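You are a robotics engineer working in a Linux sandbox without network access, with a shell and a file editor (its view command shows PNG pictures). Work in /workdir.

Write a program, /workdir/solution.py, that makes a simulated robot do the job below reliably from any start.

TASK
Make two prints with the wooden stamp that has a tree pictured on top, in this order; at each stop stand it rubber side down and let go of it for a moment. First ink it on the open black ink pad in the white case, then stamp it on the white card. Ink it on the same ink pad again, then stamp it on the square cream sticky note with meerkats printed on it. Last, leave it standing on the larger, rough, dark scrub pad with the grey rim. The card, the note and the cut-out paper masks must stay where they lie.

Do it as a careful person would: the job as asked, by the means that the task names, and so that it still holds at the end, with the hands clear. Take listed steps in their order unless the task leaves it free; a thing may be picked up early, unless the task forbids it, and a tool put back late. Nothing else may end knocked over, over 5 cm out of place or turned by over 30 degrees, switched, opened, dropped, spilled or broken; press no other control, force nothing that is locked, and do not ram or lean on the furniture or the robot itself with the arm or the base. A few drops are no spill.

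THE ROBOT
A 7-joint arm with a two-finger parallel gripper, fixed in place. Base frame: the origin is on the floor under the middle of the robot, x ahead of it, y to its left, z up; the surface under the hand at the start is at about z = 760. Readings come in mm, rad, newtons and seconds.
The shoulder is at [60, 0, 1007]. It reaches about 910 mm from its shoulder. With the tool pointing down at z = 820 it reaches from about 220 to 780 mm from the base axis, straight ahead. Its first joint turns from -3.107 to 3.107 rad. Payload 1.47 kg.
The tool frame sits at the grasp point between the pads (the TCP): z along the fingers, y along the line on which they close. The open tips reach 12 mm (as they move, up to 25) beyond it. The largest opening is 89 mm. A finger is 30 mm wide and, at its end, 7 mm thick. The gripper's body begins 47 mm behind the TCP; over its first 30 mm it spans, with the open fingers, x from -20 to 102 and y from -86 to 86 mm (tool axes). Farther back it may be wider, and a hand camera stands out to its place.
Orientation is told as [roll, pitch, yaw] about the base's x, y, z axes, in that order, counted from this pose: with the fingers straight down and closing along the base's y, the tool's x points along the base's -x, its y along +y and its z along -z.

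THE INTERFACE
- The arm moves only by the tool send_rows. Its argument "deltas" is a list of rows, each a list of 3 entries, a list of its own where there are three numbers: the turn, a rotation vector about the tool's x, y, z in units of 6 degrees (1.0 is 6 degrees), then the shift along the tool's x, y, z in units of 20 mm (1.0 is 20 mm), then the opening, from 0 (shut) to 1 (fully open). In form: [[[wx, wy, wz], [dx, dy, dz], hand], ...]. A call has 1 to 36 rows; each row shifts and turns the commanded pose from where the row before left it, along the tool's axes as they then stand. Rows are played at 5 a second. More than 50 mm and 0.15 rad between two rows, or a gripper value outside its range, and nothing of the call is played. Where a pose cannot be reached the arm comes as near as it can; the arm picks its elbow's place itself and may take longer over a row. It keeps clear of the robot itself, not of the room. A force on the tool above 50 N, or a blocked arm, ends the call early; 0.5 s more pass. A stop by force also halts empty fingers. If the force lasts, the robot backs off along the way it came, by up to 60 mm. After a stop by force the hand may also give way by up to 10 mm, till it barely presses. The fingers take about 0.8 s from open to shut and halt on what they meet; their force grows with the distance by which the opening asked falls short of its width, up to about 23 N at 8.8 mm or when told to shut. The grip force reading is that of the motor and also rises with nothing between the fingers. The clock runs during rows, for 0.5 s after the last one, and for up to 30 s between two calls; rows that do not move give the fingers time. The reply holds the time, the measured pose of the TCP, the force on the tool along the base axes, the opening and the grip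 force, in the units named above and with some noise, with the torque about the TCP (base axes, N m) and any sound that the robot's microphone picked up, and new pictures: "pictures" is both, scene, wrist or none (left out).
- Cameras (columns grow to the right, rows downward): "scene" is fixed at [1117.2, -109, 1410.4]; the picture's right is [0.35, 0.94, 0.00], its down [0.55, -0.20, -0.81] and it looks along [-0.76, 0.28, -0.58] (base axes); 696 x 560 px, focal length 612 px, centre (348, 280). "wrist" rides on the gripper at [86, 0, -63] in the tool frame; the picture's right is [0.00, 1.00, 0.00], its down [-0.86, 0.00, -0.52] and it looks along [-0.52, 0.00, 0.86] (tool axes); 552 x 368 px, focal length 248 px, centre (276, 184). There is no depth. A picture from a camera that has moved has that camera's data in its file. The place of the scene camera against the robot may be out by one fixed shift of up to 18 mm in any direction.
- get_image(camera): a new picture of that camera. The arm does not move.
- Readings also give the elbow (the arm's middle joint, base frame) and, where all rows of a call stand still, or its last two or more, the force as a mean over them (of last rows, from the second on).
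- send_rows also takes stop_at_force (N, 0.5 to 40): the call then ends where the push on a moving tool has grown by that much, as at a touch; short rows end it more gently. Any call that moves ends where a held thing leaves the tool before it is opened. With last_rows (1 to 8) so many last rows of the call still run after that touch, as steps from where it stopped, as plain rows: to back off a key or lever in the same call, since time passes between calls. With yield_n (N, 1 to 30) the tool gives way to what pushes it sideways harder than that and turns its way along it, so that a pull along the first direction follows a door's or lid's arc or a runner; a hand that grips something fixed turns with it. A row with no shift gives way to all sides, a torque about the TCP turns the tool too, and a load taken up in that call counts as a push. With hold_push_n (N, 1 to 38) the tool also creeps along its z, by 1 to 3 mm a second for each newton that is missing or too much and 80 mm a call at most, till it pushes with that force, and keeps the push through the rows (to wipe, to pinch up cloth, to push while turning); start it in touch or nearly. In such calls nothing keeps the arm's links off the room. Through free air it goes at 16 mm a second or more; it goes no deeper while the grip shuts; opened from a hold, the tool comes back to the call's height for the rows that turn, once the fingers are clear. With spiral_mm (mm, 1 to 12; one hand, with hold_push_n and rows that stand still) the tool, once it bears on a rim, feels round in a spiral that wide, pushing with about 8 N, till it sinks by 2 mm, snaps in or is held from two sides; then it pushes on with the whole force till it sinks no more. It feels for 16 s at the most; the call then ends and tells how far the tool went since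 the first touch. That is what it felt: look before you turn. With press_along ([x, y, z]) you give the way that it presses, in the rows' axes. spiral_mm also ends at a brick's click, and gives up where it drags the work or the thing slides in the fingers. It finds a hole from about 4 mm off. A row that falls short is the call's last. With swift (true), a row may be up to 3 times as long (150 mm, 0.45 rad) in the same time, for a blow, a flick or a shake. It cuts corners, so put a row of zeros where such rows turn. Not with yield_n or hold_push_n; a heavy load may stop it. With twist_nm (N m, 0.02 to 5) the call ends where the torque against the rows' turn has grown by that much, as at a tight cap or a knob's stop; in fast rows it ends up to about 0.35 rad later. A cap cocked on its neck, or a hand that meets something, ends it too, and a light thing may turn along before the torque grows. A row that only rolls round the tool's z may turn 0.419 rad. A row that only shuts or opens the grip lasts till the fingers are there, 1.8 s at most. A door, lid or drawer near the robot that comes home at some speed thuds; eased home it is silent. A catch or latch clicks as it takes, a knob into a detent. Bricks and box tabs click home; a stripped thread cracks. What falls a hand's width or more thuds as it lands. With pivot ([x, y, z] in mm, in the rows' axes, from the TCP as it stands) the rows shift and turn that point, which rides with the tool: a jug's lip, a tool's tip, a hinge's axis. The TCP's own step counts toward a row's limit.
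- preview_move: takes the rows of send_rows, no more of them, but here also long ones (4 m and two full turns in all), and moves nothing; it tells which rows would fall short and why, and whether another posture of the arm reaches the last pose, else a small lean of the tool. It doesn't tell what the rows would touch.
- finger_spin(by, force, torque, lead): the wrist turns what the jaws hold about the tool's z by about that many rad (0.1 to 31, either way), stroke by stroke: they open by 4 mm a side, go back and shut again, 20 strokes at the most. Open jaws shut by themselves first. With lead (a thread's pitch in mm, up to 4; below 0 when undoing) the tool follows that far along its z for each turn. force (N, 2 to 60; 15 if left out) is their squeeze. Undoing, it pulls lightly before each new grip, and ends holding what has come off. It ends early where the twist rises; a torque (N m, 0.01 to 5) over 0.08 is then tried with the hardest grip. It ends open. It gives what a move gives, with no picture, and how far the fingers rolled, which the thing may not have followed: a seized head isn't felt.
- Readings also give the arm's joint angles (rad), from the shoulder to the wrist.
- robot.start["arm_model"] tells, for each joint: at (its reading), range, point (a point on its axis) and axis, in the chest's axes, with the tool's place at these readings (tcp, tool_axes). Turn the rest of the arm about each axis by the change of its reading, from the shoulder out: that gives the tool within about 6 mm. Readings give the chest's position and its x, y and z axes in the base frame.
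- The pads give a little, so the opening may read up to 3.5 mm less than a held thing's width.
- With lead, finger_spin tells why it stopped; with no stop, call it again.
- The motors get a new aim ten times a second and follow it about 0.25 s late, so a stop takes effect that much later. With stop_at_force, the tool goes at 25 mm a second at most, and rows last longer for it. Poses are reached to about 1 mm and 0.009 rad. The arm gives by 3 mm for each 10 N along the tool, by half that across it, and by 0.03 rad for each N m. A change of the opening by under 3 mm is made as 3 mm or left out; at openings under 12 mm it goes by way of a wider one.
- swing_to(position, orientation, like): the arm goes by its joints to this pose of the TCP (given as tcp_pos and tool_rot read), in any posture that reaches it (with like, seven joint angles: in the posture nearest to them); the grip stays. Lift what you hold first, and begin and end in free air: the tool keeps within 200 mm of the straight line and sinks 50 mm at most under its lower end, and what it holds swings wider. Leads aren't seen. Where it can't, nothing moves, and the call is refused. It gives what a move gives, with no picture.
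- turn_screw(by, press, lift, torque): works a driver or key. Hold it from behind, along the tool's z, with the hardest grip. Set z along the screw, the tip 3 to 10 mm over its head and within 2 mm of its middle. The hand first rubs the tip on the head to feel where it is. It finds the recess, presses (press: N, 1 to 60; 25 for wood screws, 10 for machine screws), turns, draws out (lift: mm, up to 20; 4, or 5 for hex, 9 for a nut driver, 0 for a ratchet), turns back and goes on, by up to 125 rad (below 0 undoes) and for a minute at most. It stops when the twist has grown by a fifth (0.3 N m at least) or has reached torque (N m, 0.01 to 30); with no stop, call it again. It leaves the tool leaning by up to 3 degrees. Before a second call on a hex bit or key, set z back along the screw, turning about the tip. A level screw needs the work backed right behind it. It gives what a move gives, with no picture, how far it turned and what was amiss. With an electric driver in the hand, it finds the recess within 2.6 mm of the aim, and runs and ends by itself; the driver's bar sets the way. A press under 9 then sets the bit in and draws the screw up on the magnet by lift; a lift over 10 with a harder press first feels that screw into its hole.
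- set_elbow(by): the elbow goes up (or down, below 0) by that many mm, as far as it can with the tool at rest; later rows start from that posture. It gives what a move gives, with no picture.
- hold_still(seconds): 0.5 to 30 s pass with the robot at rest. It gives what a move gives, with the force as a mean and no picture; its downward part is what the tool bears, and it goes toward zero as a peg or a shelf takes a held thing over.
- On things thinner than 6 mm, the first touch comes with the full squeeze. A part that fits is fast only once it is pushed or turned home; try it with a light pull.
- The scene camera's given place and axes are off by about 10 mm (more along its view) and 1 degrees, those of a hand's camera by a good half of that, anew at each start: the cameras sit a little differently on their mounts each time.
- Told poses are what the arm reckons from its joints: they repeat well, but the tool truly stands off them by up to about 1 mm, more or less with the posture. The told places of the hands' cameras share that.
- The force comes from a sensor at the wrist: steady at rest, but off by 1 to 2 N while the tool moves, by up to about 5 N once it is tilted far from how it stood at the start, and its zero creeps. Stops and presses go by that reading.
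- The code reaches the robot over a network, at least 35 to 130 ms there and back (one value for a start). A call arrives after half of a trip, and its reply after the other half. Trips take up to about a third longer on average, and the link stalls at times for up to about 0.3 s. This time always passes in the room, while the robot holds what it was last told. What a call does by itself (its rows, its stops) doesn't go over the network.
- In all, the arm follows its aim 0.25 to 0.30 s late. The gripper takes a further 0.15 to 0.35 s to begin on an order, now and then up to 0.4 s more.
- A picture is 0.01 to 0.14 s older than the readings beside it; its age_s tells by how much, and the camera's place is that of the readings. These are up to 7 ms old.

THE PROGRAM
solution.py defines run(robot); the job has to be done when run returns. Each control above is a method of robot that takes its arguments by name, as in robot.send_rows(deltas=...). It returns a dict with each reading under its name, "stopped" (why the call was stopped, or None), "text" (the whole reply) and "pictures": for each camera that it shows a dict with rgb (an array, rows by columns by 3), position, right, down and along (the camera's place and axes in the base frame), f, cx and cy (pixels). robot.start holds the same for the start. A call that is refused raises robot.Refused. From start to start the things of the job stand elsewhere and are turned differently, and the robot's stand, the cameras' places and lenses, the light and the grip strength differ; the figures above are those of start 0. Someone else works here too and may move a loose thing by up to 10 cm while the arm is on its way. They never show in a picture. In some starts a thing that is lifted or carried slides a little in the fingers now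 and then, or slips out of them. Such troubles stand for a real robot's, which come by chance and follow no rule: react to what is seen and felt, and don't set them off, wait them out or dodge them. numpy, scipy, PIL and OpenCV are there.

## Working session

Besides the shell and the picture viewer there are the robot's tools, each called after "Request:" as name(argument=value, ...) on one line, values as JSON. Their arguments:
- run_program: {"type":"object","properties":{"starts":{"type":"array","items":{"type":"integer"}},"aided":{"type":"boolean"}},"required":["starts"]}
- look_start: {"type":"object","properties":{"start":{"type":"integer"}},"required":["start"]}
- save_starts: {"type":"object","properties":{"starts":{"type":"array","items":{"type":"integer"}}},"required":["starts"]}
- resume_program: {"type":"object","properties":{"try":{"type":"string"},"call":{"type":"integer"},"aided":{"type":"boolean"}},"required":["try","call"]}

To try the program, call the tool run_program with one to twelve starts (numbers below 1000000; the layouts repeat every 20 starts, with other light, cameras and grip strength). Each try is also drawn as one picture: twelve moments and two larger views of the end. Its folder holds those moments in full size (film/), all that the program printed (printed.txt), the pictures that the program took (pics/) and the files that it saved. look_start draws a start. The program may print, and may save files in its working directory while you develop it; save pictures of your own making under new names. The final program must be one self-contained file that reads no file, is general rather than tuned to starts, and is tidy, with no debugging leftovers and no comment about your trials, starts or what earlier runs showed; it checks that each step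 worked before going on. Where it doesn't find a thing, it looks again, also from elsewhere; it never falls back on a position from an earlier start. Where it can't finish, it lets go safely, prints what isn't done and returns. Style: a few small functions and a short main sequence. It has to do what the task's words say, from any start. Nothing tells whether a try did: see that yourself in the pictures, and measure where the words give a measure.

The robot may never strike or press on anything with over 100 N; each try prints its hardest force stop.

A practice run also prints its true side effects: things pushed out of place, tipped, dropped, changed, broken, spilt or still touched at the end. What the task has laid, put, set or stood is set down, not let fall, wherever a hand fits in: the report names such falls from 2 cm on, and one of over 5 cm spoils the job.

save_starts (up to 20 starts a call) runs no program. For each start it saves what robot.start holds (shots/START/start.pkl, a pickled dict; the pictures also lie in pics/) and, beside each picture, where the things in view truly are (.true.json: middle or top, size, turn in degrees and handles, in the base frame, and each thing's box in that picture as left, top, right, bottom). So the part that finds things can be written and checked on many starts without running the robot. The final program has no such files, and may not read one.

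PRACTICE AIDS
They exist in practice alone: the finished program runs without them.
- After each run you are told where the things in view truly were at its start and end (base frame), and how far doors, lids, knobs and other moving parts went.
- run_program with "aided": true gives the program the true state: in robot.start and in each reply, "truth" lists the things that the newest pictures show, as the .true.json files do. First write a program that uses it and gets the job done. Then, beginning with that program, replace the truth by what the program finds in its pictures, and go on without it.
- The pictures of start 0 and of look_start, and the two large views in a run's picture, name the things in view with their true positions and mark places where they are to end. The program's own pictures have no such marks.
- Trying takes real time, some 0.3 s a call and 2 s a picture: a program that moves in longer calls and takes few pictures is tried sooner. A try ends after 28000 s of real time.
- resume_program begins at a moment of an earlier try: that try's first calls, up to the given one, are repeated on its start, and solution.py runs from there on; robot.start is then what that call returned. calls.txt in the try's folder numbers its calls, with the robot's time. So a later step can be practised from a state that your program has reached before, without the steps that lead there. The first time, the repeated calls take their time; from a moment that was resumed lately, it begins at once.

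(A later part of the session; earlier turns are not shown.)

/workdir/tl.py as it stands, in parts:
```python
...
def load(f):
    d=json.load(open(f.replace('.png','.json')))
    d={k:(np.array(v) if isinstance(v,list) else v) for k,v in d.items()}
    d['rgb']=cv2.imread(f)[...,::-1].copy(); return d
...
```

```bash
cd /workdir && cat part_act.py && cat part_dev.py && ls runs
```

```text
# ---------------------------------------------------------------- moving

# The hand points down; its camera side faces `heading`, and the fingers lean that way by `lean`.
Pose = namedtuple("Pose", "point heading lean")


class Setback(Exception):
    """A step did not work and may be tried again."""


class Stuck(Exception):
    """A step has failed too often."""


def wrapped(angle):
    return (angle + np.pi) % (2 * np.pi) - np.pi


def polar(point):
    """Distance and bearing from the shoulder."""
    x, y, _ = point - SHOULDER
    return np.hypot(x, y), np.arctan2(y, x)


def ahead(heading):
    return turned(heading)[:, 0]


def gap(a, b):
    return np.linalg.norm((a - b)[:2])


def at_height(place, z):
    return place._replace(point=np.array([*place.point[:2], z]))


def moved(place, offset):
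    return place._replace(point=place.point + offset)


def tool_axes(pose):
    return Rotation.from_euler("yz", [-pose.lean, pose.heading]).as_matrix() @ np.diag([1.0, -1.0, -1.0])


def path(start, end, step):
    """Poses from `start` to `end`, round the shoulder, in steps that fit one row each."""
    ends = []
    for pose in (start, end):
        reach, bearing = polar(pose.point)
        ends.append(np.array([reach, bearing, pose.point[2], wrapped(pose.heading - bearing), pose.lean]))
    out, swing, rise, twist, lean = ends[1] - ends[0]
    length = np.linalg.norm([out, swing * max(ends[0][0], ends[1][0]), rise])
    count = int(max(length, np.hypot(swing + twist, lean) * 300) / step) + 1
    return [Pose(SHOULDER + reach * ahead(bearing) + z * UP, bearing + twist, lean)
            for reach, bearing, z, twist, lean in np.linspace(*ends, count + 1)[1:]]


class Hand:
    """The arm, its gripper and its camera. `aim` is the pose that was last commanded."""

    def __init__(self, robot):
        self.robot, self.reply = robot, robot.start
        self.opening, self.shift, self.aim = FULL_OPENING, np.zeros(3), self.pose()

    def frame(self):
        turn = Rotation.from_euler("xyz", self.reply["tool_rot"]).as_matrix()
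        return np.array(self.reply["tcp_pos"]), turn @ FINGERS_DOWN

    def pose(self):
        tcp, tool = self.frame()
        return Pose(tcp, np.arctan2(tool[0, 1], -tool[1, 1]), np.arcsin(tool[2, 0]))

    def holding(self):
        return self.opening == 0 and self.reply["gripper_width"] > 30

    def rows(self, poses, step):
        rows, last = [], self.aim
        for goal in poses:
            for pose in path(last, goal, step):
                axes = tool_axes(last)
                turn = Rotation.from_matrix(axes.T @ tool_axes(pose)).as_rotvec(degrees=True)
                shift = (pose.point - last.point) @ axes
                rows.append([(turn / 6).tolist(), (shift / 20).tolist(), self.opening / FULL_OPENING])
                last = pose
        return rows

    def still(self, count):
        return [[[0, 0, 0], [0, 0, 0], self.opening / FULL_OPENING]] * count

    def can_reach(self, *poses):
        """Whether the arm could follow these poses from where it is."""
        return "would fall short" not in self.robot.preview_move(deltas=self.rows(poses, 200))["text"]

    def play(self, rows, end, **options):
        """Send rows that lead to the pose `end`; False if they ended early."""
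        for first in range(0, len(rows), 36):
            self.reply = self.robot.send_rows(deltas=rows[first:first + 36], **options)
            if self.reply["stopped"] or any(news in self.reply["text"] for news in ("a touch in row", "out of reach")):
                self.aim = self.pose()
                return False
        self.aim = end
        return True

    def move(self, *poses, step=35):
        """Go through free air and come to rest."""
        if not self.play(self.rows(poses, step) + self.still(1), poses[-1]):
            raise Setback(f"the arm {self.reply['stopped'] or 'fell short of its aim'}")
        if np.linalg.norm(self.frame()[0] - self.aim.point) > 2.5:
            self.play(self.still(2), self.aim)

    def feel(self, pose, step):
        """Go slowly toward the pose; True if something was touched first."""
        return not self.play(self.rows([pose], step), pose, stop_at_force=3)

    def ease_down(self, pose):
        """Creep down to the pose, or to the lightest touch, and take the load off again at once."""
        step = max(0.8, np.linalg.norm(pose.point - self.aim.point) / 30)
        rows = self.rows([pose], step) + self.rows([moved(self.aim, 2 * UP)], 5)
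        self.play(rows, moved(pose, 2 * UP), stop_at_force=1.8, last_rows=1)

    def push(self, depth):
        """Aim this much lower and rest; returns the upward force on the tool."""
        pose = moved(self.aim, -depth * UP)
        self.play(self.rows([pose], 5) + self.still(3), pose)
        return self.reply["ft_force"][2]

    def rise(self, z):
        if self.aim.point[2] < z - 1:
            self.move(at_height(self.aim, z), step=15)

    def grip(self, opening):
        if opening != self.opening:
            self.opening = opening
            self.play(self.still(3), self.aim)

    def swing(self, pose):
        """Go to a pose by the joints, into the plain posture with the elbow up; False if that failed."""
        angles = Rotation.from_matrix(tool_axes(pose) @ FINGERS_DOWN).as_euler("xyz")
        try:
            self.reply = self.robot.swing_to(position=pose.point.tolist(), orientation=angles.tolist(),
                                             like=[float(polar(pose.point)[1]), 0, 0, 2, 0, 1, 0])
        except self.robot.Refused:
            return False
        self.aim = self.pose() if self.reply["stopped"] else pose
        return not self.reply["stopped"]

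    def raise_elbow(self):
        """Bring the elbow back up if it has wandered to one side."""
        side = np.cross(UP, ahead(polar(self.aim.point)[1]))
        if abs((self.reply["elbow"] - SHOULDER) @ side) > 80:
            self.reply = self.robot.set_elbow(by=150)

    def picture(self, camera):
        return self.robot.get_image(camera=camera)["pictures"][camera]

    def view(self):
        """What the hand camera sees past the fingers."""
        view, (tcp, tool) = View(self.picture("wrist"), self.shift), self.frame()
        half = self.reply["gripper_width"] / 2
        tip = 15 + 13 * np.sqrt(max(0, 1 - half / 44.4))
        finger = np.array([(x, half + y, z) for x in (-18, 19) for y, z in ((-1, tip), (11, tip), (-1, -35), (32, -35))])
        for side in (1, -1):
            view.hide(tcp + (finger * [1, side, 1]) @ tool.T)
        return view


# ---------------------------------------------------------------- finding things

def hide_stamp(view, stamp):
    box = np.array([(x, y, z) for x in (-23, 23) for y in (-21, 21) for z in (-27, 1)])
    view.hide(stamp.point + box @ turned(stamp.yaw).T)


def see_stamp(view, near, radius):
    """The upright tree stamp on a close picture, or None; it may stand on the table or on a pad."""
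    for top in (near[2], STAMP.top, STAMP.top + 13, STAMP.top + 26):
        rough = detect(view, STAMP, np.array([*near[:2], top]), radius)
        stamp = fit_stamp(view, rough) if rough.score > 0.5 else rough
        if stamp.score > 0.85 and STAMP.top - 12 < stamp.point[2] < STAMP.top + 40:
            return at_height(stamp, max(stamp.point[2], STAMP.top))
    return None


def see(view, thing, near, radius, least_seen=0.8):
    """The thing on a picture of the hand camera, or None."""
    if thing is STAMP:
        return see_stamp(view, near, radius)
    spot = detect(view, thing, near, radius, least_seen)
    return spot if spot.score > 0.64 else None


def outward_pose(reach, bearing, z):
    bearing = np.clip(bearing, -2.3, 2.3)
    return Pose(SHOULDER + reach * ahead(bearing) + z * UP, bearing, LEAN)


def viewpoint(point, height=150):
    reach, bearing = polar(point)
    return outward_pose(np.clip(reach - 30, 290, 735), bearing, point[2] + height)


class Finder:
    """Finds things, and remembers where each was last seen."""

    def __init__(self, hand):
        self.hand, self.last = hand, {}
        scene = View(hand.robot.start["pictures"]["scene"])
        for thing in (STAMP, INK, CARD, NOTE, SCRUB):
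            self.last.update({thing: point for point in self.spotted(scene, thing, SHOULDER, 850, 0.6)})

    @staticmethod
    def spotted(view, thing, centre, radius, least_score):
        spot = detect(view, thing, np.array([*centre[:2], thing.top]), radius)
        return [spot.point] if spot.score > least_score else []

    def middle(self):
        """The bearing of the things seen so far, or else of the hand."""
        return polar(np.mean(list(self.last.values()) or [self.hand.aim.point], axis=0))[1]

    def look_from(self, pose, thing):
        """A view from this pose. White on white needs a picture without glare, and the exposure varies."""
        hand = self.hand
        hand.grip(FULL_OPENING)
        hand.rise(min(pose.point[2], TABLE + 110))
        hand.play(hand.rows([pose], 35) + hand.still(3), pose)
        hand.raise_elbow()
        views = [hand.view()]
        while thing in PAPERS and views[-1].glare > 0.06 and len(views) < 10:
            hand.play(hand.still(1), hand.aim)
            views.append(hand.view())
        return min(views, key=lambda view: view.glare)

    def guesses(self, thing):
        """Places worth a close look: the last one, what the fixed camera sees, what a sweep of the table shows."""
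        if thing in self.last:
            yield self.last[thing]
        yield from self.spotted(View(self.hand.picture("scene")), thing, SHOULDER, 850, 0.6)
        for bearing in self.middle() + np.array([0, 0.7, -0.7, 1.4, -1.4]):
            for reach in (680, 450):
                view = self.look_from(outward_pose(reach, bearing, TABLE + 240), thing)
                yield from self.spotted(view, thing, self.hand.aim.point, 350, 0.5)

    def find(self, thing, stamp=None):
        """Where the thing is now, from a close look straight at it; `stamp` may hide a part of it."""
        for point in self.guesses(thing):
            for height in (150, 150, 110):
                view = self.look_from(viewpoint(point, height), thing)
                if stamp:
                    hide_stamp(view, stamp)
                spot = see(view, thing, point, 130)
                if spot and gap(spot.point, point) < 45:
                    self.last[thing] = spot.point
                    return spot
                point = spot.point if spot else point
        raise Setback(f"the {thing.name} is not to be seen")


# ---------------------------------------------------------------- handling the stamp

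def grip_pose(foot, heading, lean):
    """The hand round a stamp that stands at `foot`, with the lowest corner of the fingers 7 mm up."""
    height = 7 + 23 * np.cos(lean) + 15 * np.sin(lean)
    return Pose(foot + height * UP - (height - 18) * np.tan(lean) * ahead(heading), heading, lean)


def foot_of(stamp):
    return stamp.point - STAMP_HEIGHT * UP


def square_headings(spot):
    """The headings along the spot's edges that the wrist can take, the most outward one first."""
    twist = lambda heading: abs(wrapped(heading - polar(spot.point)[1]))
    return sorted((h for h in spot.yaw + np.arange(4) * np.pi / 2 if twist(h) < 2.8), key=twist)


def carry_pose(point, heading, lean):
    return grip_pose(np.array([*point[:2], CARRY_HEIGHT]), heading, lean)


def place_heading(hand, goal, lean, *before):
    """A heading with which the arm can set the stamp on the goal, if possible square to it; or None."""
    bearing = polar(goal.point)[1]
    best, *others = square_headings(goal)
    for heading in (best, bearing, *others):
        over = carry_pose(goal.point, heading, lean)
        spare = moved(grip_pose(goal.point, heading, lean), 8 * ahead(bearing) - 4 * UP)
        if hand.can_reach(*before, moved(over, -55 * ahead(heading)), over, spare):
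            return heading
    return None


def plan_grip(hand, stamp, goal):
    """A grip on the stamp with which the arm also reaches the goal."""
    for lean in (LEAN, np.radians(24), np.radians(32), 0.0):
        for heading in square_headings(stamp):
            grip = grip_pose(foot_of(stamp), heading, lean)
            way = (moved(grip, 40 * UP), grip, moved(grip, 20 * UP))
            if hand.can_reach(*way) and place_heading(hand, goal, lean, *way) is not None:
                return grip
    raise Setback("the arm cannot reach both the stamp and its goal")


def hover(hand, stamp, heading, lean):
    """Bring the open hand just above the stamp, and return the stamp's place as seen from there."""
    hand.grip(CLEAR_OPENING)
    for _ in range(4):
        hand.move(moved(grip_pose(foot_of(stamp), heading, lean), 38 * UP))
        last, stamp = stamp, see_stamp(hand.view(), stamp.point, 110)
        if stamp is None:
            break
        if np.linalg.norm(stamp.point - last.point) < 8:
            return stamp
    raise Setback("the stamp is no longer under the hand")


def pick_up(hand, stamp, grip):
    """Take the stamp and lift it. Returns its top in the tool frame, and its turn against the heading."""
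    stamp = hover(hand, stamp, grip.heading, grip.lean)
    grip = grip_pose(foot_of(stamp), grip.heading + wrapped(4 * (stamp.yaw - grip.heading)) / 4, grip.lean)
    hand.move(moved(grip, 26 * UP))
    if hand.feel(grip, 8):
        raise Setback("the fingers met something beside the stamp")
    hand.grip(0)
    if not 32 < hand.reply["gripper_width"] < 44:
        hand.grip(CLEAR_OPENING)
        raise Setback("the fingers did not close on the stamp's sides")
    hand.rise(carry_pose(stamp.point, grip.heading, grip.lean).point[2])
    return (stamp.point - grip.point) @ tool_axes(grip), stamp.yaw - grip.heading


def stamp_in_hand(hand, view, held):
    """Where the held stamp is; it may have slid down since it was taken."""
    if not hand.holding():
        raise Setback("the stamp slipped out of the fingers")
    tcp, tool = hand.frame()
    expected = Spot(tcp + tool @ held[0], hand.aim.heading + held[1], 1.0)
    for slide in (0, 6, 12):
        seen = fit_stamp(view, moved(expected, -slide * UP))
        if seen.score > 0.8 and np.linalg.norm(seen.point - expected.point) < 22:
            return seen
    return expected


def carry(hand, thing, goal, held):
    """Bring the stamp over the thing, and return the thing's place. A pad is looked at once more from close by."""
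    for _ in range(4):
        heading = place_heading(hand, goal, hand.aim.lean)
        if heading is None:
            raise Setback(f"the {thing.name} is out of reach")
        over = carry_pose(goal.point, heading, hand.aim.lean)
        seen = goal
        for back in (55, 0) if thing in PADS else ():
            hand.move(moved(over, -back * ahead(heading)), step=25)
            view = hand.view()
            hide_stamp(view, stamp_in_hand(hand, view, held))
            seen = see(view, thing, goal.point, 6, 0.35) or see(view, thing, goal.point, 110, 0.35)
            if seen:
                break
        if seen is None:
            break
        if gap(seen.point, goal.point) < 10:
            hand.move(over, step=25)
            return goal
        goal = seen
    raise Setback(f"the {thing.name} is no longer where it was")


def set_down(hand, point, held, on_pad):
    """Lower the stamp onto the point and let go. It must not bear on paper while held, as that drags the paper."""
    offset = point - foot_of(stamp_in_hand(hand, hand.view(), held))
    if offset[2] < -14:
        hand.move(moved(hand.aim, offset + 12 * UP), step=10)
        offset = point - foot_of(stamp_in_hand(hand, hand.view(), held))
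    hand.ease_down(moved(hand.aim, offset + (-6 if on_pad else 1) * UP))
    hand.grip(CLEAR_OPENING)
    hand.rise(hand.aim.point[2] + 34)


def transfer(hand, finder, stamp, thing, goal):
    """Carry the stamp onto the thing; if that proves impossible on the way, put it back."""
    grip = plan_grip(hand, stamp, goal)
    try:
        held = pick_up(hand, stamp, grip)
        try:
            point, on_pad = carry(hand, thing, goal, held).point, thing in PADS
        except Setback:
            if not hand.holding():
                raise
            point, on_pad = foot_of(stamp), False
            hand.move(carry_pose(point, grip.heading, grip.lean), step=25)
        set_down(hand, point, held, on_pad)
    finally:
        finder.last[STAMP] = np.array([*hand.aim.point[:2], STAMP.top])


def stands_on(stamp, goal):
    return gap(stamp.point, goal.point) < 12 and abs((foot_of(stamp) - goal.point)[2]) < 10


def stand_on(hand, finder, thing, tries):
    """Look, and move the stamp, until it is seen standing free in the middle of the thing. Returns it, or None."""
    for left in range(tries, -1, -1):
        try:
            stamp = finder.find(STAMP)
            goal = finder.find(thing, stamp)
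            if stands_on(stamp, goal):
                return stamp
            if left:
                transfer(hand, finder, stamp, thing, goal)
        except Setback as trouble:
            print(f"On the way to the {thing.name}: {trouble}.")
            let_go(hand)
    return None


def press(hand, stamp):
    """Press the standing stamp down with the edge of the shut fingers, until the force is felt."""
    heading = polar(stamp.point)[1]
    stamp = hover(hand, stamp, heading, LEAN)
    hand.grip(0)
    touch = Pose(stamp.point - tool_axes(hand.aim) @ FINGER_EDGE, heading, LEAN)
    hand.move(moved(touch, 8 * UP))
    unloaded = hand.push(0)
    pressed = hand.feel(moved(touch, -8 * UP), 2) and any(hand.push(1.5) - unloaded > PRESS_FORCE for _ in range(6))
    hand.rise(touch.point[2] + 20)
    if not pressed:
        raise Setback("the fingers did not bear on the stamp")


def let_go(hand):
    """Set down whatever is held, open the fingers and draw the hand up."""
    if hand.holding():
        hand.feel(at_height(hand.aim, TABLE + 20), 2)
    hand.grip(max(hand.opening, CLEAR_OPENING))
    above = at_height(hand.aim, max(hand.aim.point[2], TABLE + 110))
    hand.play(hand.rows([above], 15), above)


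# ---------------------------------------------------------------- the job

def get_ready(hand, finder):
    """Turn the hand camera outward over the table and calibrate it."""
    bearings = (finder.middle(), polar(hand.aim.point)[1])
    any(hand.swing(outward_pose(reach, bearing, TABLE + 200)) for bearing in bearings for reach in (580, 480))
    hand.shift, _ = camera_shift([hand.picture("wrist"), hand.robot.start["pictures"]["wrist"]], *hand.frame())


def bring_to_pad(hand, finder, pad):
    stamp = stand_on(hand, finder, pad, TRIES)
    if stamp is None:
        raise Stuck(f"the stamp could not be stood on the {pad.name}")
    return stamp


def print_shows(finder, stamp):
    """Whether the paper bears a dark mark where this stamp stood."""
    view = finder.look_from(viewpoint(foot_of(stamp)), STAMP)
    light = view.from_above(view.layers, foot_of(stamp), stamp.yaw, 20, 1.0)[..., LIGHT]
    return np.diff(np.percentile(light, [5, 70]))[0] > 0.25


def make_print(hand, finder, paper, next_pad):
    """Ink the stamp, press it on the paper, move it on and look at the print. After a mishap it is inked anew."""
    for _ in range(TRIES):
        try:
            press(hand, bring_to_pad(hand, finder, INK))
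            stamp = stand_on(hand, finder, paper, 1)
            if stamp is None:
                continue
            press(hand, stamp)
        except Setback as trouble:
            print(f"While pressing: {trouble}.")
            let_go(hand)
            continue
        bring_to_pad(hand, finder, next_pad)
        if print_shows(finder, stamp):
            return
        print(f"No print shows on the {paper.name}.")
    raise Stuck(f"no print could be made on the {paper.name}")


def run(robot):
    hand = Hand(robot)
    finder = Finder(hand)
    todo = ["the print on the card", "the print on the note", "the stamp's place on the scrub pad"]
    try:
        get_ready(hand, finder)
        for paper, next_pad in ((CARD, INK), (NOTE, SCRUB)):
            make_print(hand, finder, paper, next_pad)
            todo.pop(0)
        bring_to_pad(hand, finder, SCRUB)
        print("Both prints are made, and the stamp stands on the scrub pad.")
    except (Setback, Stuck, robot.Refused) as trouble:
        let_go(hand)
        print(f"Stopped: {trouble}. Not done: {', '.join(todo)}.")


import pickle as _pk, traceback as _tb, time as _tm
_L = []
class _R:
    def __init__(s, r): s._r = r; s.start = r.start; s.Refused = r.Refused; s.n = 0
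    def __getattr__(s, name):
        f = getattr(s._r, name)
        def g(**k):
            try: o = f(**k)
            except s._r.Refused as e:
                _L.append(('refused', s.n, name, str(e))); raise
            s.n += 1
            _L.append(('call', s.n, name, k, {a: b for a, b in o.items() if a not in ('pictures',)}))
            return o
        return g
def _wrap(name):
    f = globals()[name]
    def g(*a, **k):
        o = f(*a, **k)
        _L.append(('fn', name, [x.name if isinstance(x, Thing) else tuple(x) if isinstance(x, tuple) else x for x in a if isinstance(x, (tuple, np.ndarray, int, float))], tuple(o) if isinstance(o, tuple) and not any(isinstance(x, tuple) for x in o) else repr(o)))
        return o
    globals()[name] = g
for _n in ('detect', 'fit_stamp', 'camera_shift', 'plan_grip', 'carry', 'stands_on', 'print_shows'):
    if _n in globals(): _wrap(_n)
_play = Hand.play
def _p(self, *a, **k):
    o = _play(self, *a, **k); _L.append(('aim', tuple(self.aim), tuple(self.pose()))); return o
Hand.play = _p
_run = run
def run(robot):
    _L.clear(); _L.append(('start', {a: b for a, b in robot.start.items() if a != 'pictures'}))
    try: _run(_R(robot))
    finally: _pk.dump(_L, open('log.pkl', 'wb'))
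002_start0
003_start0
004_start0
004_start5
005_start0
006_start0
007_start0
008_start0
009_start0
010_start0
010_start15
010_start5
011_start1
011_start17
011_start2
011_start3
011_start4
011_start5
012_start5
015_start42
015_start5
015_start56
015_start6
015_start7
015_start8
```

```bash
cd /workdir && cat sm.py rd.py && cat runs/015_start6/printed.txt && python3 rd.py c runs/015_start6 | head -70
```

```text
"""short summary of runs: detection margins, press forces, release gaps, displacements"""
import sys,pickle,numpy as np
from rd import NM
np.set_printoptions(precision=1,suppress=True,linewidth=200)
def summ(d):
    L=pickle.load(open(d+'/log.pkl','rb')); T={}; T0={}; det={}; press=[]; gaps=[]; touches=[]; prev=None; ev=[]; inpress=False
    for e in L:
        if e[0] in('start','call'):
            o=e[-1]
            for t in o.get('truth',[]):
                if t['name']!='curled spare mask':
                    if t['name'] in T and t['name']!='wooden tree stamp' and np.abs(np.array(t['centre'])-T[t['name']]['centre'])[:2].max()>2.5: ev.append((e[1],t['name'][:14],(np.array(t['centre'])-T[t['name']]['centre'])[:2].tolist()))
                    T[t['name']]=t; T0.setdefault(t['name'],t)
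        if e[0]=='call' and e[2]=='send_rows':
            k=e[3]
            if 'last_rows' in k:
                s=T.get('wooden tree stamp'); gaps.append((int(s['foot_top_z'][0]) if s else 0,'T' if 'a touch in' in o['text'] else ''))
            if o['gripper_width']<3 and o['ft_force'][2]>4 and len(k['deltas'])==4:
                f=np.array(o['ft_force']); x=(round(float(f[2]),1),round(float(np.hypot(*f[:2])),1))
                if inpress: press[-1]=x
                else: press.append(x)
                inpress=True
            else: inpress=False
            if o['stopped'] and 'as much as was asked' not in o['stopped']: ev.append((e[1],o['stopped'][17:45]))
        if e[0]=='fn' and e[1]=='camera_shift': print('  shift',e[3][0],round(float(e[3][1]),2))
        if e[0]=='fn' and e[1]=='detect' and e[2][0]!='tree stamp' and e[2][2]<200:
            t=T.get(NM[e[2][0]]); o3=e[3]
            det.setdefault(e[2][0],[]).append(f'{o3[2]:.2f}/{np.linalg.norm(o3[0][:2]-t["centre"][:2]):.0f}' if t else f'{o3[2]:.2f}')
    print('  ',' | '.join(k.split()[-1 if k[0] in 'ws' and k[1]!='c' else 0]+' '+' '.join(v) for k,v in det.items()))
    print('   press',press,'release z',' '.join(f'{a}{b}' for a,b in gaps),ev)
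for d in sys.argv[1:]:
    print(d.split('/')[-1]); summ(d)
import sys,pickle,numpy as np
np.set_printoptions(precision=1,suppress=True,linewidth=200)
NM={'tree stamp':'wooden tree stamp','ink pad':'black ink pad','white card':'white stamped card','sticky note':'stamped sticky note','scrub pad':'stamp scrub pad'}
def read(d,mode):
    L=pickle.load(open(d+'/log.pkl','rb')); T={}; n=0
    for e in L:
        if e[0] in('start','call'):
            o=e[-1]
            for t in o.get('truth',[]): T[t['name']]=t
        if e[0]=='call':
            n=e[1]
            if e[2]=='preview_move':
                if 'p' in mode: print(n,'preview',o['text'][:150])
            elif e[2]!='get_image' and ('c' in mode or (o.get('stopped') and 's' in mode)):
                print(n,e[2][:5],len(e[3].get('deltas',[])),'t',o['time'],np.array(o['tcp_pos']),'F',np.array(o['ft_force']),'w',o['gripper_width'],(o['stopped'] or '')[:90], np.array(o['joint angles']) if 'j' in mode else '')
        elif e[0]=='aim' and 'a' in mode: print('      err',e[2][0]-e[1][0],np.degrees((np.array(e[2][1:])-e[1][1:]+np.pi)%(2*np.pi)-np.pi))
        elif e[0]=='refused': print(e)
        elif e[0]=='fn' and 'f' in mode:
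            if e[1] in('detect','fit_stamp'):
                nm=e[2][0] if e[1]=='detect' else 'tree stamp'; t=T.get(NM[nm]); o=e[3]
                if e[1]=='detect' and nm=='tree stamp' and o[2]>.8: continue
                err=o[0]-[*t['centre'][:2],t['foot_top_z'][1] if 'foot_top_z' in t else 763] if t else None
                ye=(np.degrees(o[1])-t['yaw']+45)%90-45 if t and 'yaw' in t else 0
                print(f'  {n} {e[1]} {nm} {o[2]:.2f} at',o[0].round(),'err',err,f'{ye:.1f}', t.get('tilt','') if t else '')
            elif e[1]=='plan_grip': print('  grip',e[3][0],np.degrees(e[3][1:]))
            elif e[1]!='carry': print('  ',e[1],e[3])
if __name__=='__main__':
    for d in sys.argv[2:]: print('==',d); read(d,sys.argv[1])
On the way to the ink pad: the fingers met something beside the stamp.
On the way to the ink pad: the fingers met something beside the stamp.
On the way to the ink pad: the fingers met something beside the stamp.
On the way to the ink pad: the fingers met something beside the stamp.
On the way to the ink pad: the fingers met something beside the stamp.
Stopped: the stamp could not be stood on the ink pad. Not done: the print on the card, the print on the note, the stamp's place on the scrub pad.
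== runs/015_start6
1 swing 0 t 7.4 [585.2 246.2 960.1] F [-0.3  0.  -0.5] w 88.8  
3 send_ 13 t 11.1 [343.3  62.1 934.9] F [ 0.2  0.2 -0.2] w 88.8  
5 send_ 14 t 14.9 [677.9 201.4 935.5] F [-0.1  0.1 -0.3] w 88.8  
10 send_ 3 t 17.0 [677.8 201.4 935.6] F [-0.1  0.  -0.2] w 58.1  
11 send_ 14 t 20.5 [269.7  56.2 829.8] F [ 0.2 -0.4 -0.3] w 58.1  
13 send_ 2 t 21.9 [270.2  56.6 818.4] F [ 0.1 -0.1 -0.3] w 58.1  
14 send_ 4 t 23.0 [270.1  56.7 813.8] F [-0.1  0.  -0.2] w 58.1  
15 send_ 4 t 24.4 [269.9  56.9 869.9] F [ 0.2  0.1 -0.1] w 58.1  
16 send_ 3 t 26.3 [269.9  56.9 869.8] F [ 0.1  0.  -0.3] w 88.8  
17 send_ 13 t 29.5 [339.7  76.  934.4] F [ 0.   0.2 -0.3] w 88.8  
18 set_e 0 t 30.9 [339.7  76.1 934.2] F [ 0.   0.1 -0.2] w 88.8  
20 send_ 14 t 34.6 [667.  229.7 935.1] F [-0.3  0.1 -0.1] w 88.8  
25 send_ 3 t 36.8 [666.9 229.7 935.1] F [-0.4  0.   0.1] w 58.1  
26 send_ 14 t 40.3 [268.5  56.1 829.9] F [ 0.  -0.4 -0.3] w 58.1  
28 send_ 2 t 41.7 [270.1  57.4 818.5] F [ 0.4  0.  -0.4] w 58.1  
29 send_ 4 t 42.5 [269.9  57.5 816.2] F [ 0.2 -0.2  0. ] w 58.1  
30 send_ 4 t 44.0 [270.   57.5 870.3] F [ 0.1  0.  -0.4] w 58.1  
31 send_ 3 t 45.8 [270.   57.5 870.3] F [ 0.  -0.1 -0.6] w 88.8  
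32 send_ 13 t 49.1 [340.   76.9 935.6] F [-0.1  0.4 -0.3] w 88.8  
33 set_e 0 t 50.3 [339.9  77.1 935.3] F [ 0.1  0.1 -0.1] w 88.8  
35 send_ 14 t 54.0 [666.7 229.7 936. ] F [ 0.   0.4 -0.2] w 88.8  
40 send_ 3 t 56.3 [666.6 229.7 935.9] F [-0.1  0.1  0. ] w 58.1  
41 send_ 14 t 59.7 [268.4  56.1 830.6] F [ 0.4 -0.1 -0.3] w 58.1  
43 send_ 2 t 61.4 [269.6  56.5 819.2] F [ 0.1 -0.1 -0.1] w 58.1  
44 send_ 4 t 62.2 [269.6  56.5 819.2] F [ 0.2 -0.1  0. ] w 58.1  
45 send_ 4 t 63.7 [269.1  56.6 869.7] F [ 0.4  0.1 -0.3] w 58.1  
46 send_ 3 t 65.4 [269.1  56.6 869.6] F [ 0.4  0.  -0.4] w 88.8  
47 send_ 13 t 68.6 [339.9  75.4 934.7] F [ 0.1  0.3 -0.3] w 88.8  
48 set_e 0 t 69.8 [339.7  75.2 934.7] F [ 0.3  0.  -0.2] w 88.8  
50 send_ 14 t 73.6 [667.3 226.4 935.8] F [ 0.1  0.1 -0.1] w 88.8  
55 send_ 3 t 75.8 [667.2 226.5 935.9] F [ 0.   0.2 -0.2] w 58.1  
56 send_ 14 t 79.2 [267.9  56.3 829.6] F [ 0.1 -0.1 -0.3] w 58.1  
58 send_ 2 t 81.0 [269.4  56.5 818. ] F [ 0.2  0.  -0.2] w 58.1  
59 send_ 4 t 81.8 [269.5  56.5 818.2] F [ 0.1 -0.1 -0.3] w 58.1  
60 send_ 4 t 83.2 [269.6  56.6 870.3] F [ 0.1 -0.1 -0.2] w 58.1  
61 send_ 3 t 85.1 [269.7  56.7 870.3] F [ 0.4 -0.3 -0.3] w 88.8  
62 send_ 13 t 88.3 [340.3  75.7 935.4] F [ 0.2  0.2 -0.4] w 88.8  
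63 set_e 0 t 89.5 [340.2  75.6 935.3] F [ 0.  -0.1 -0.2] w 88.8  
65 send_ 14 t 93.3 [667.5 226.9 935.7] F [-0.1  0.2 -0.3] w 88.8  
70 send_ 3 t 95.6 [667.6 227.  936.2] F [0.2 0.3 0.1] w 58.1  
71 send_ 14 t 99.2 [268.3  56.8 830.1] F [ 0.5 -0.3 -0.4] w 58.1  
73 send_ 2 t 100.8 [270.4  57.  818.8] F [ 0.3 -0.3 -0.2] w 58.1  
74 send_ 4 t 101.6 [270.3  56.9 817.6] F [ 0.2 -0.2 -0.3] w 58.1  
75 send_ 4 t 103.1 [269.8  56.8 870. ] F [ 0.  -0.4 -0.3] w 58.1  
76 send_ 3 t 104.9 [269.8  56.9 870. ] F [ 0.2 -0.3 -0.3] w 88.8  
77 send_ 13 t 108.2 [339.9  75.5 935.8] F [ 0.1 -0.1 -0.8] w 88.8  
78 set_e 0 t 109.4 [339.8  75.6 935.6] F [ 0.2  0.1 -0.2] w 88.8  
80 send_ 14 t 113.2 [667.4 227.  936.5] F [0.1 0.3 0. ] w 88.8  
82 send_ 1 t 114.2 [667.3 227.1 936.7] F [0.  0.3 0.1] w 88.8  
```

```bash
cd /workdir && python3 - <<'E'
import pickle,numpy as np
np.set_printoptions(precision=2,suppress=True,linewidth=200)
L=pickle.load(open('runs/015_start6/log.pkl','rb'))
for e in L:
    if e[0]=='call' and e[1] in (6,7,8,9,11,13,14,21,22,23,24,26,29):
        o=e[-1]; print(e[1],e[2],o['text'][:700].replace('\n',' | ')); print()
print(L[0][1]['arm_model'])
E
```

```text
6 get_image taken

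7 preview_move would fall short: row 3, 4, 5 (row 3: joint 4 at its end (1 is at the shoulder); short by 6.0 mm and 0.0 rad; another posture of the arm reaches the last pose)

8 preview_move every row is in reach

9 preview_move every row is in reach

11 send_rows time: 20.5 | tcp_pos: [269.7, 56.2, 829.8] | tool_rot: [-0.002, 0.262, -1.765] | ft_force: [0.2, -0.4, -0.3] | ft_torque: [0.06, 0.02, 0.01] | gripper_width: 58.1 | gripper_force: 0.1 | joint angles: [0.066, -0.833, -0.007, 3.147, 0.354, 0.792, -1.562] | elbow: [-121.1, -12.0, 1242.9] | joints allow a turn about the tool's z of: [2.094, -2.443] | chest position: [0.1, 0.2, 1007.0] | chest axes: [[1.0, 0.0, 0.0], [0.0, 1.0, 0.0], [0.0, 0.0, 1.0]]

13 send_rows time: 21.9 | tcp_pos: [270.2, 56.6, 818.4] | tool_rot: [-0.003, 0.262, -1.766] | ft_force: [0.1, -0.1, -0.3] | ft_torque: [0.03, 0.0, 0.0] | gripper_width: 58.1 | gripper_force: 0.1 | joint angles: [0.061, -0.771, 0.024, 3.157, 0.412, 0.73, -1.602] | elbow: [-105.9, -9.0, 1253.9] | joints allow a turn about the tool's z of: [0.524, -1.571] | chest position: [0.1, 0.2, 1007.0] | chest axes: [[1.0, 0.0, 0.0], [0.0, 1.0, 0.0], [0.0, 0.0, 1.0]]

14 send_rows time: 23.0 | tcp_pos: [270.1, 56.7, 813.8] | tool_rot: [-0.002, 0.262, -1.765] | ft_force: [-0.1, 0.0, -0.2] | ft_torque: [0.01, -0.02, -0.01] | gripper_width: 58.1 | gripper_force: 0.2 | joint angles: [0.033, -0.745, 0.079, 3.157, 0.476, 0.712, -1.646] | elbow: [-100.2, -0.9, 1258.0] | out of reach, approached as far as the arm can: row 2 (row 2: the arm would meet the robot's body; short by 7.0 mm and 0.0 rad) | joints allow a turn about the tool's z of: [0.0, -1.396] | chest position: [0.1, 0.2, 1007.0] | chest axes: [[1.0, 0.0, 0.0], [0.0, 1.0, 0.0], [0.0, 0.0, 1.0]]

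21 get_image taken

22 preview_move would fall short: row 3, 4, 5 (row 3: joint 4 at its end (1 is at the shoulder); short by 6.0 mm and 0.0 rad; another posture of the arm reaches the last pose)

23 preview_move every row is in reach

24 preview_move every row is in reach

26 send_rows time: 40.3 | tcp_pos: [268.5, 56.1, 829.9] | tool_rot: [0.001, 0.262, -1.758] | ft_force: [0.0, -0.4, -0.3] | ft_torque: [0.07, 0.0, 0.0] | gripper_width: 58.1 | gripper_force: 0.1 | joint angles: [-0.023, -0.843, 0.124, 3.143, 0.478, 0.827, -1.646] | elbow: [-124.0, 11.0, 1241.1] | joints allow a turn about the tool's z of: [1.571, -2.443] | chest position: [0.1, 0.2, 1007.0] | chest axes: [[1.0, 0.0, 0.0], [0.0, 1.0, 0.0], [0.0, 0.0, 1.0]]

29 send_rows time: 42.5 | tcp_pos: [269.9, 57.5, 816.2] | tool_rot: [0.0, 0.262, -1.759] | ft_force: [0.2, -0.2, 0.0] | ft_torque: [0.02, 0.02, 0.01] | gripper_width: 58.1 | gripper_force: 0.1 | joint angles: [0.005, -0.761, 0.12, 3.154, 0.511, 0.737, -1.667] | elbow: [-103.9, 6.1, 1255.0] | out of reach, approached as far as the arm can: row 1 (row 1: the arm would meet the robot's body; short by 5.0 mm and 0.0 rad) | joints allow a turn about the tool's z of: [0.0, -1.396] | chest position: [0.1, 0.2, 1007.0] | chest axes: [[1.0, 0.0, 0.0], [0.0, 1.0, 0.0], [0.0, 0.0, 1.0]]

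{'at': [1.44199, -0.29356, 0.00785, 2.25566, 0.00209, 1.17984, -1.69297], 'range': [[-3.05433, 3.05433], [-2.02458, 2.05949], [-3.05433, 3.05433], [-0.05236, 3.15905], [-3.05433, 3.05433], [-1.65806, 3.10669], [-3.05433, 3.05433]], 'point': [[60.0, 0.0, 0.0], [60.0, 0.0, 0.0], [49.1, -84.1, 280.5], [55.2, -34.2, 295.7], [97.2, 309.4, 236.7], [97.2, 309.4, 236.7], [106.5, 384.8, 139.7]], 'axis': [[0.0, 0.0, 1.0], [-0.9917, 0.1284, 0.0], [-0.0372, -0.287, 0.9572], [-0.9927, 0.121, -0.0023], [0.1127, 0.9175, -0.3814], [-0.9926, 0.1218, -0.0003], [0.0002, -0.0003, -1.0]], 'slides': [False, False, False, False, False, False, False], 'tcp': [106.5, 384.8, -10.1], 'tool_axes': [[-1.0, 0.0, -0.0002], [0.0, 1.0, -0.0003], [0.0002, -0.0003, -1.0]]}
```

```bash
cd /workdir && python3 - <<'E'
import json,glob,numpy as np
for s in range(20):
    f=glob.glob(f'shots/{s}/**/*scene*.true.json',recursive=True)
    T=json.load(open(f[0]))
    T=T['things'] if isinstance(T,dict) and 'things' in T else T
    out=[]
    for t in T:
        if t['name'] in('wooden tree stamp','black ink pad','white stamped card','stamped sticky note','stamp scrub pad'):
            c=t['centre']; out.append(f"{t['name'].split()[-2 if 'pad' in t['name'] else -1]} {np.hypot(c[0]-60,c[1]):.0f}@{np.degrees(np.arctan2(c[1],c[0]-60)):.0f}")
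    print(s,' | '.join(out))
E
```

```text
0 stamp 320@-13 | ink 695@24 | card 710@45 | note 597@37 | scrub 595@68
1 stamp 629@14 | ink 741@23 | card 746@43 | note 637@34 | scrub 586@58
2 stamp 335@26 | ink 723@19 | card 713@40 | note 611@30 | scrub 607@53
3 stamp 325@29 | ink 676@21 | card 675@42 | note 568@33 | scrub 417@50
4 stamp 295@29 | ink 660@17 | card 643@39 | note 543@28 | scrub 361@52
5 stamp 312@-26 | ink 708@15 | card 683@36 | note 587@26 | scrub 504@41
6 stamp 219@16 | ink 676@21 | card 675@42 | note 568@33 | scrub 385@42
7 stamp 370@20 | ink 676@21 | card 675@42 | note 568@33 | scrub 450@55
8 stamp 407@24 | ink 676@21 | card 675@42 | note 568@33 | scrub 577@58
9 stamp 308@31 | ink 676@21 | card 675@42 | note 568@33 | scrub 399@50
10 stamp 326@-13 | ink 695@24 | card 710@45 | note 597@37 | scrub 408@40
11 stamp 333@18 | ink 676@21 | card 675@42 | note 568@33 | scrub 369@59
12 stamp 373@15 | ink 723@19 | card 713@40 | note 611@30 | scrub 566@49
13 stamp 318@23 | ink 723@19 | card 713@40 | note 611@30 | scrub 367@45
14 stamp 511@13 | ink 695@24 | card 710@45 | note 597@37 | scrub 597@62
15 stamp 405@-0 | ink 750@44 | card 648@63 | note 597@50 | scrub 438@77
16 stamp 447@13 | ink 676@21 | card 675@42 | note 568@33 | scrub 432@61
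17 stamp 310@-84 | ink 730@-72 | card 714@-51 | note 615@-61 | scrub 433@-35
18 stamp 367@-31 | ink 660@17 | card 643@39 | note 543@28 | scrub 282@31
19 stamp 543@9 | ink 708@15 | card 682@36 | note 587@26 | scrub 313@10
```

```bash
cd /workdir && cat expo.py; python3 - <<'E'
import pickle,numpy as np
R=[]
for s in range(60):
    d=pickle.load(open(f'shots/{s}/start.pkl','rb'))
    r=[]
    for c in('wrist','scene'):
        a=np.asarray(d['pictures'][c]['rgb']).astype(float)
        r+= [a.mean(),np.percentile(a.mean(2),85),np.mean(a.min(2)>250)]
    R.append((s,*r))
R.sort(key=lambda r:-r[1])
for r in R[:16]+R[-5:]: print(r[0],np.round(r[1:],2))
E
```

```text
import sys,ds,numpy as np,cv2
from tl import load
import part_see as S
for d in sys.argv[2:]:
    print(d)
    for s in ds.shots(d)[:int(sys.argv[1])]:
        p=load(s['file']); g=p['rgb'].astype(float); v=S.View(p,s['shift']); t=s['truth'].get('white stamped card')
        val=''
        if t:
            c=np.array(t['centre']); uv=v.project(c+[20,25,0]); uv2=v.project(c+[20,80,0])
            if 5<uv[0]<545 and 5<uv[1]<280 and 5<uv2[0]<545 and 5<uv2[1]<280: val=[g[int(u[1])-3:int(u[1])+4,int(u[0])-3:int(u[0])+4].mean((0,1)).round().astype(int).tolist() for u in (uv,uv2)]
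        print(s['n'],s['reply']['time'],np.array(s['reply']['tcp_pos']).astype(int),int(s['reply']['gripper_width']),'mean',int(g.mean()),'lin',round(((g/255)**2.2).mean(),2),'mid',int(g[92:276,138:414].mean()),'sat',round((g.min(2)>250).mean(),2),val)
13 [1.7913e+02 2.3867e+02 6.0000e-02 1.3960e+02 1.9867e+02 0.0000e+00]
48 [1.7512e+02 2.2267e+02 2.0000e-02 1.3436e+02 1.9433e+02 0.0000e+00]
0 [1.7247e+02 2.2033e+02 2.0000e-02 1.4484e+02 2.0200e+02 1.0000e-02]
21 [169.58 212.33   0.   141.85 200.33   0.  ]
51 [1.6795e+02 2.1167e+02 1.0000e-02 1.4284e+02 2.0500e+02 0.0000e+00]
41 [166.99 205.33   0.   158.07 211.     0.  ]
59 [165.84 206.67   0.   138.15 198.33   0.  ]
32 [163.67 204.     0.   139.17 198.     0.  ]
38 [163.09 212.     0.   151.66 205.33   0.  ]
25 [161.49 202.33   0.   137.38 196.     0.  ]
34 [161.28 204.     0.   135.18 190.     0.  ]
12 [160.84 201.     0.   140.29 201.     0.  ]
36 [158.48 200.     0.   140.07 190.     0.  ]
4 [1.5838e+02 2.1533e+02 2.0000e-02 1.1158e+02 1.6533e+02 0.0000e+00]
28 [157.92 200.33   0.   144.73 203.33   0.  ]
5 [1.5780e+02 2.1033e+02 3.0000e-02 1.3457e+02 1.8867e+02 0.0000e+00]
45 [1.2048e+02 1.9500e+02 0.0000e+00 1.5096e+02 2.0300e+02 1.0000e-02]
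23 [114.82 177.67   0.   137.75 194.67   0.  ]
6 [114.36 189.33   0.   142.89 202.33   0.  ]
27 [110.15 168.67   0.   138.32 194.     0.  ]
47 [107.21 172.33   0.   142.57 204.67   0.  ]
```

```bash
cd /workdir && ls runs/015_start5/pics | head -60; cat runs/015_start5/printed.txt; python3 sm.py runs/015_start5
```

```text
000_scene.json
000_scene.png
000_wrist.json
000_wrist.png
003_wrist.json
003_wrist.png
005_wrist.json
005_wrist.png
008_wrist.json
008_wrist.png
014_wrist.json
014_wrist.png
023_wrist.json
023_wrist.png
025_wrist.json
025_wrist.png
034_wrist.json
034_wrist.png
036_wrist.json
036_wrist.png
040_wrist.json
040_wrist.png
056_wrist.json
056_wrist.png
058_wrist.json
058_wrist.png
061_wrist.json
061_wrist.png
063_wrist.json
063_wrist.png
065_wrist.json
065_wrist.png
067_wrist.json
067_wrist.png
069_wrist.json
069_wrist.png
072_wrist.json
072_wrist.png
074_wrist.json
074_wrist.png
076_wrist.json
076_wrist.png
078_wrist.json
078_wrist.png
080_wrist.json
080_wrist.png
083_wrist.json
083_wrist.png
085_wrist.json
085_wrist.png
087_wrist.json
087_wrist.png
089_wrist.json
089_wrist.png
091_wrist.json
091_wrist.png
093_wrist.json
093_wrist.png
096_wrist.json
096_wrist.png
Both prints are made, and the stamp stands on the scrub pad.
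015_start5
  shift [ -1.8   1.2 -16.5] 0.44
   ink 0.97/5 0.96/4 0.98/5 0.98/5 0.97/4 0.97/5 0.98/5 | card 0.60/2 0.57/2 0.75/2 0.36/83 0.75/2 | note 0.86/2 0.87/2 | scrub 0.97/3 0.96/5 0.98/3 0.98/3
   press [(8.1, 0.9), (6.6, 2.3), (7.0, 1.1), (6.9, 2.4)] release z 788T 769 788T 769 776T []
```

```bash
cd /workdir && python3 expo.py 200 runs/015_start5 | cut -c1-150 | head -90
```

```text
runs/015_start5
2 7.9 [590 235 960] 88 mean 187 lin 0.59 mid 198 sat 0.16 [[254, 254, 254], [254, 254, 254]]
4 12.8 [ 322 -125  934] 88 mean 144 lin 0.36 mid 144 sat 0.0 
6 17.9 [716 184 935] 88 mean 205 lin 0.71 mid 206 sat 0.26 
11 24.5 [ 338 -135  830] 58 mean 156 lin 0.39 mid 152 sat 0.0 
18 36.4 [689 183 834] 35 mean 197 lin 0.67 mid 169 sat 0.34 
20 38.1 [743 189 834] 35 mean 202 lin 0.68 mid 187 sat 0.21 
27 52.5 [715 181 934] 88 mean 202 lin 0.68 mid 207 sat 0.24 
29 54.2 [719 181 935] 88 mean 195 lin 0.64 mid 201 sat 0.18 
32 57.6 [744 190 853] 58 mean 205 lin 0.72 mid 194 sat 0.26 
45 76.4 [718 182 957] 88 mean 202 lin 0.68 mid 210 sat 0.22 [[254, 254, 254], [254, 254, 254]]
47 79.5 [584 393 913] 88 mean 200 lin 0.68 mid 224 sat 0.34 [[254, 255, 255], [255, 255, 255]]
49 80.4 [584 393 913] 88 mean 197 lin 0.66 mid 223 sat 0.32 [[254, 254, 254], [254, 254, 254]]
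51 81.3 [584 393 913] 88 mean 200 lin 0.68 mid 224 sat 0.35 [[254, 254, 254], [254, 254, 254]]
53 82.4 [584 393 913] 88 mean 192 lin 0.63 mid 219 sat 0.22 [[254, 254, 254], [253, 251, 254]]
55 83.2 [584 393 913] 88 mean 192 lin 0.63 mid 218 sat 0.21 [[254, 254, 254], [252, 250, 253]]
57 84.1 [584 393 913] 88 mean 188 lin 0.6 mid 215 sat 0.14 [[255, 255, 255], [248, 245, 251]]
59 85.0 [584 393 913] 88 mean 195 lin 0.65 mid 222 sat 0.29 [[254, 254, 254], [254, 254, 255]]
61 85.9 [584 393 913] 88 mean 199 lin 0.67 mid 224 sat 0.34 [[254, 254, 254], [254, 254, 254]]
63 86.8 [584 393 913] 88 mean 198 lin 0.67 mid 223 sat 0.33 [[254, 254, 254], [254, 254, 254]]
65 87.7 [584 393 913] 88 mean 198 lin 0.67 mid 223 sat 0.33 [[255, 254, 254], [254, 254, 254]]
67 89.2 [584 393 913] 88 mean 188 lin 0.61 mid 215 sat 0.14 [[254, 254, 254], [249, 245, 251]]
69 90.1 [584 393 913] 88 mean 199 lin 0.68 mid 224 sat 0.34 [[254, 254, 254], [255, 254, 254]]
71 91.0 [584 393 913] 88 mean 194 lin 0.65 mid 221 sat 0.27 [[254, 254, 254], [254, 253, 254]]
73 91.9 [584 393 913] 88 mean 197 lin 0.66 mid 222 sat 0.31 [[254, 254, 254], [254, 253, 254]]
75 92.7 [584 393 913] 88 mean 193 lin 0.63 mid 220 sat 0.23 [[254, 254, 254], [253, 252, 254]]
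77 93.6 [584 393 913] 88 mean 199 lin 0.67 mid 224 sat 0.34 [[255, 255, 255], [254, 254, 254]]
79 94.5 [584 393 913] 88 mean 195 lin 0.65 mid 221 sat 0.28 [[254, 254, 254], [254, 254, 254]]
81 95.4 [584 393 913] 88 mean 197 lin 0.66 mid 223 sat 0.32 [[254, 254, 254], [254, 254, 254]]
83 96.3 [584 393 913] 88 mean 191 lin 0.62 mid 218 sat 0.2 [[254, 254, 254], [253, 251, 254]]
85 97.2 [584 393 913] 88 mean 205 lin 0.71 mid 227 sat 0.37 [[255, 255, 255], [255, 254, 255]]
87 98.9 [583 393 873] 88 mean 201 lin 0.69 mid 227 sat 0.32 [[254, 254, 254], [253, 253, 253]]
89 99.8 [583 393 873] 88 mean 191 lin 0.62 mid 217 sat 0.06 [[254, 253, 254], [241, 237, 244]]
91 100.7 [583 393 873] 88 mean 210 lin 0.74 mid 232 sat 0.46 [[254, 254, 254], [254, 254, 255]]
93 101.6 [583 393 873] 88 mean 204 lin 0.7 mid 229 sat 0.4 [[254, 254, 255], [254, 254, 254]]
95 102.4 [583 393 873] 88 mean 198 lin 0.67 mid 224 sat 0.24 [[254, 254, 254], [253, 251, 254]]
97 103.3 [583 393 873] 88 mean 192 lin 0.63 mid 219 sat 0.09 [[254, 253, 254], [245, 240, 247]]
99 104.2 [583 393 873] 88 mean 203 lin 0.7 mid 229 sat 0.39 [[255, 255, 254], [254, 254, 254]]
101 105.1 [583 393 873] 88 mean 207 lin 0.72 mid 230 sat 0.44 [[254, 254, 254], [254, 255, 255]]
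103 106.0 [583 393 873] 88 mean 199 lin 0.67 mid 225 sat 0.26 [[255, 255, 255], [253, 250, 253]]
105 107.0 [583 393 873] 88 mean 190 lin 0.61 mid 216 sat 0.04 [[252, 251, 254], [241, 238, 244]]
110 111.4 [743 190 853] 57 mean 202 lin 0.69 mid 188 sat 0.22 
117 120.5 [603 407 834] 35 mean 208 lin 0.72 mid 228 sat 0.3 [[255, 254, 255], [253, 251, 254]]
119 122.2 [604 407 808] 35 mean 209 lin 0.72 mid 224 sat 0.19 [[254, 252, 254], [249, 245, 251]]
126 134.7 [580 389 935] 88 mean 196 lin 0.66 mid 216 sat 0.29 [[254, 254, 254], [254, 254, 254]]
128 136.3 [584 389 913] 88 mean 199 lin 0.67 mid 221 sat 0.33 [[254, 254, 254], [254, 254, 254]]
130 137.2 [584 389 914] 88 mean 204 lin 0.71 mid 224 sat 0.36 [[255, 255, 254], [254, 255, 254]]
132 138.1 [584 389 914] 88 mean 200 lin 0.68 mid 222 sat 0.34 [[254, 254, 254], [254, 254, 254]]
134 139.1 [584 389 914] 88 mean 197 lin 0.66 mid 220 sat 0.32 [[254, 254, 254], [254, 253, 253]]
136 139.9 [584 389 914] 88 mean 192 lin 0.63 mid 216 sat 0.21 [[254, 253, 254], [252, 250, 252]]
138 140.8 [584 389 914] 88 mean 201 lin 0.69 mid 223 sat 0.35 [[254, 254, 254], [254, 254, 255]]
140 141.7 [584 389 914] 88 mean 192 lin 0.63 mid 216 sat 0.21 [[254, 253, 254], [253, 252, 254]]
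142 142.6 [584 389 914] 88 mean 197 lin 0.66 mid 220 sat 0.32 [[254, 254, 254], [255, 254, 255]]
144 143.5 [584 389 914] 88 mean 198 lin 0.67 mid 221 sat 0.33 [[254, 254, 254], [254, 254, 254]]
146 144.3 [584 389 914] 88 mean 203 lin 0.7 mid 224 sat 0.36 [[254, 254, 254], [254, 255, 254]]
148 145.9 [584 389 914] 88 mean 193 lin 0.64 mid 217 sat 0.24 [[254, 253, 254], [253, 253, 254]]
150 146.8 [584 389 914] 88 mean 190 lin 0.61 mid 214 sat 0.17 [[253, 251, 253], [251, 247, 252]]
152 147.7 [584 389 914] 88 mean 186 lin 0.59 mid 209 sat 0.08 [[250, 247, 251], [245, 242, 247]]
154 148.5 [584 389 914] 88 mean 197 lin 0.66 mid 220 sat 0.31 [[255, 255, 254], [254, 254, 254]]
156 149.5 [584 389 914] 88 mean 202 lin 0.7 mid 223 sat 0.35 [[254, 254, 254], [254, 254, 254]]
158 150.3 [584 389 914] 88 mean 195 lin 0.65 mid 219 sat 0.28 [[254, 254, 254], [253, 253, 253]]
160 151.2 [584 389 914] 88 mean 200 lin 0.68 mid 222 sat 0.34 [[254, 254, 254], [254, 255, 255]]
162 152.2 [584 389 914] 88 mean 180 lin 0.55 mid 204 sat 0.02 [[243, 240, 244], [238, 235, 241]]
165 155.3 [605 407 831] 58 mean 211 lin 0.74 mid 226 sat 0.47 [[254, 255, 254], [254, 254, 254]]
177 172.9 [583 391 934] 88 mean 192 lin 0.63 mid 215 sat 0.23 [[254, 254, 255], [254, 253, 254]]
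179 175.9 [719 182 936] 88 mean 187 lin 0.59 mid 189 sat 0.08 
184 180.3 [603 410 832] 57 mean 212 lin 0.75 mid 231 sat 0.42 [[254, 254, 255], [254, 254, 254]]
191 189.3 [690 182 835] 35 mean 193 lin 0.65 mid 165 sat 0.29 
193 191.0 [744 189 835] 35 mean 210 lin 0.74 mid 196 sat 0.26 
195 192.3 [744 188 830] 35 mean 207 lin 0.72 mid 191 sat 0.24 
202 206.1 [715 180 935] 88 mean 192 lin 0.62 mid 197 sat 0.14 
204 207.8 [719 181 936] 88 mean 210 lin 0.73 mid 214 sat 0.28 
206 210.8 [584 390 910] 88 mean 195 lin 0.65 mid 221 sat 0.29 [[254, 254, 254], [254, 254, 254]]
208 213.7 [720 181 958] 88 mean 211 lin 0.74 mid 218 sat 0.28 [[254, 254, 254], [254, 254, 254]]
210 215.6 [718 181 935] 88 mean 204 lin 0.7 mid 210 sat 0.24 
213 219.2 [745 188 852] 58 mean 200 lin 0.68 mid 188 sat 0.23 
226 237.6 [720 182 957] 88 mean 199 lin 0.66 mid 207 sat 0.2 [[254, 254, 254], [254, 255, 255]]
228 240.3 [559 247 914] 88 mean 187 lin 0.59 mid 197 sat 0.13 
230 241.2 [559 247 914] 88 mean 192 lin 0.62 mid 204 sat 0.23 
232 242.1 [559 247 914] 88 mean 196 lin 0.65 mid 208 sat 0.29 
234 242.9 [559 247 914] 88 mean 196 lin 0.65 mid 207 sat 0.28 
236 243.8 [559 247 914] 88 mean 188 lin 0.6 mid 200 sat 0.16 
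238 244.7 [559 247 914] 88 mean 185 lin 0.58 mid 196 sat 0.11 
240 245.6 [559 247 914] 88 mean 193 lin 0.63 mid 204 sat 0.25 
242 246.5 [559 247 914] 88 mean 192 lin 0.63 mid 204 sat 0.24 
244 247.4 [559 247 914] 88 mean 192 lin 0.63 mid 204 sat 0.24 
246 248.2 [559 247 914] 88 mean 202 lin 0.69 mid 213 sat 0.33 
251 252.7 [746 189 855] 58 mean 206 lin 0.72 mid 193 sat 0.23 
258 261.2 [585 257 835] 35 mean 203 lin 0.69 mid 221 sat 0.3 
260 262.9 [585 258 808] 35 mean 199 lin 0.66 mid 207 sat 0.15 
```

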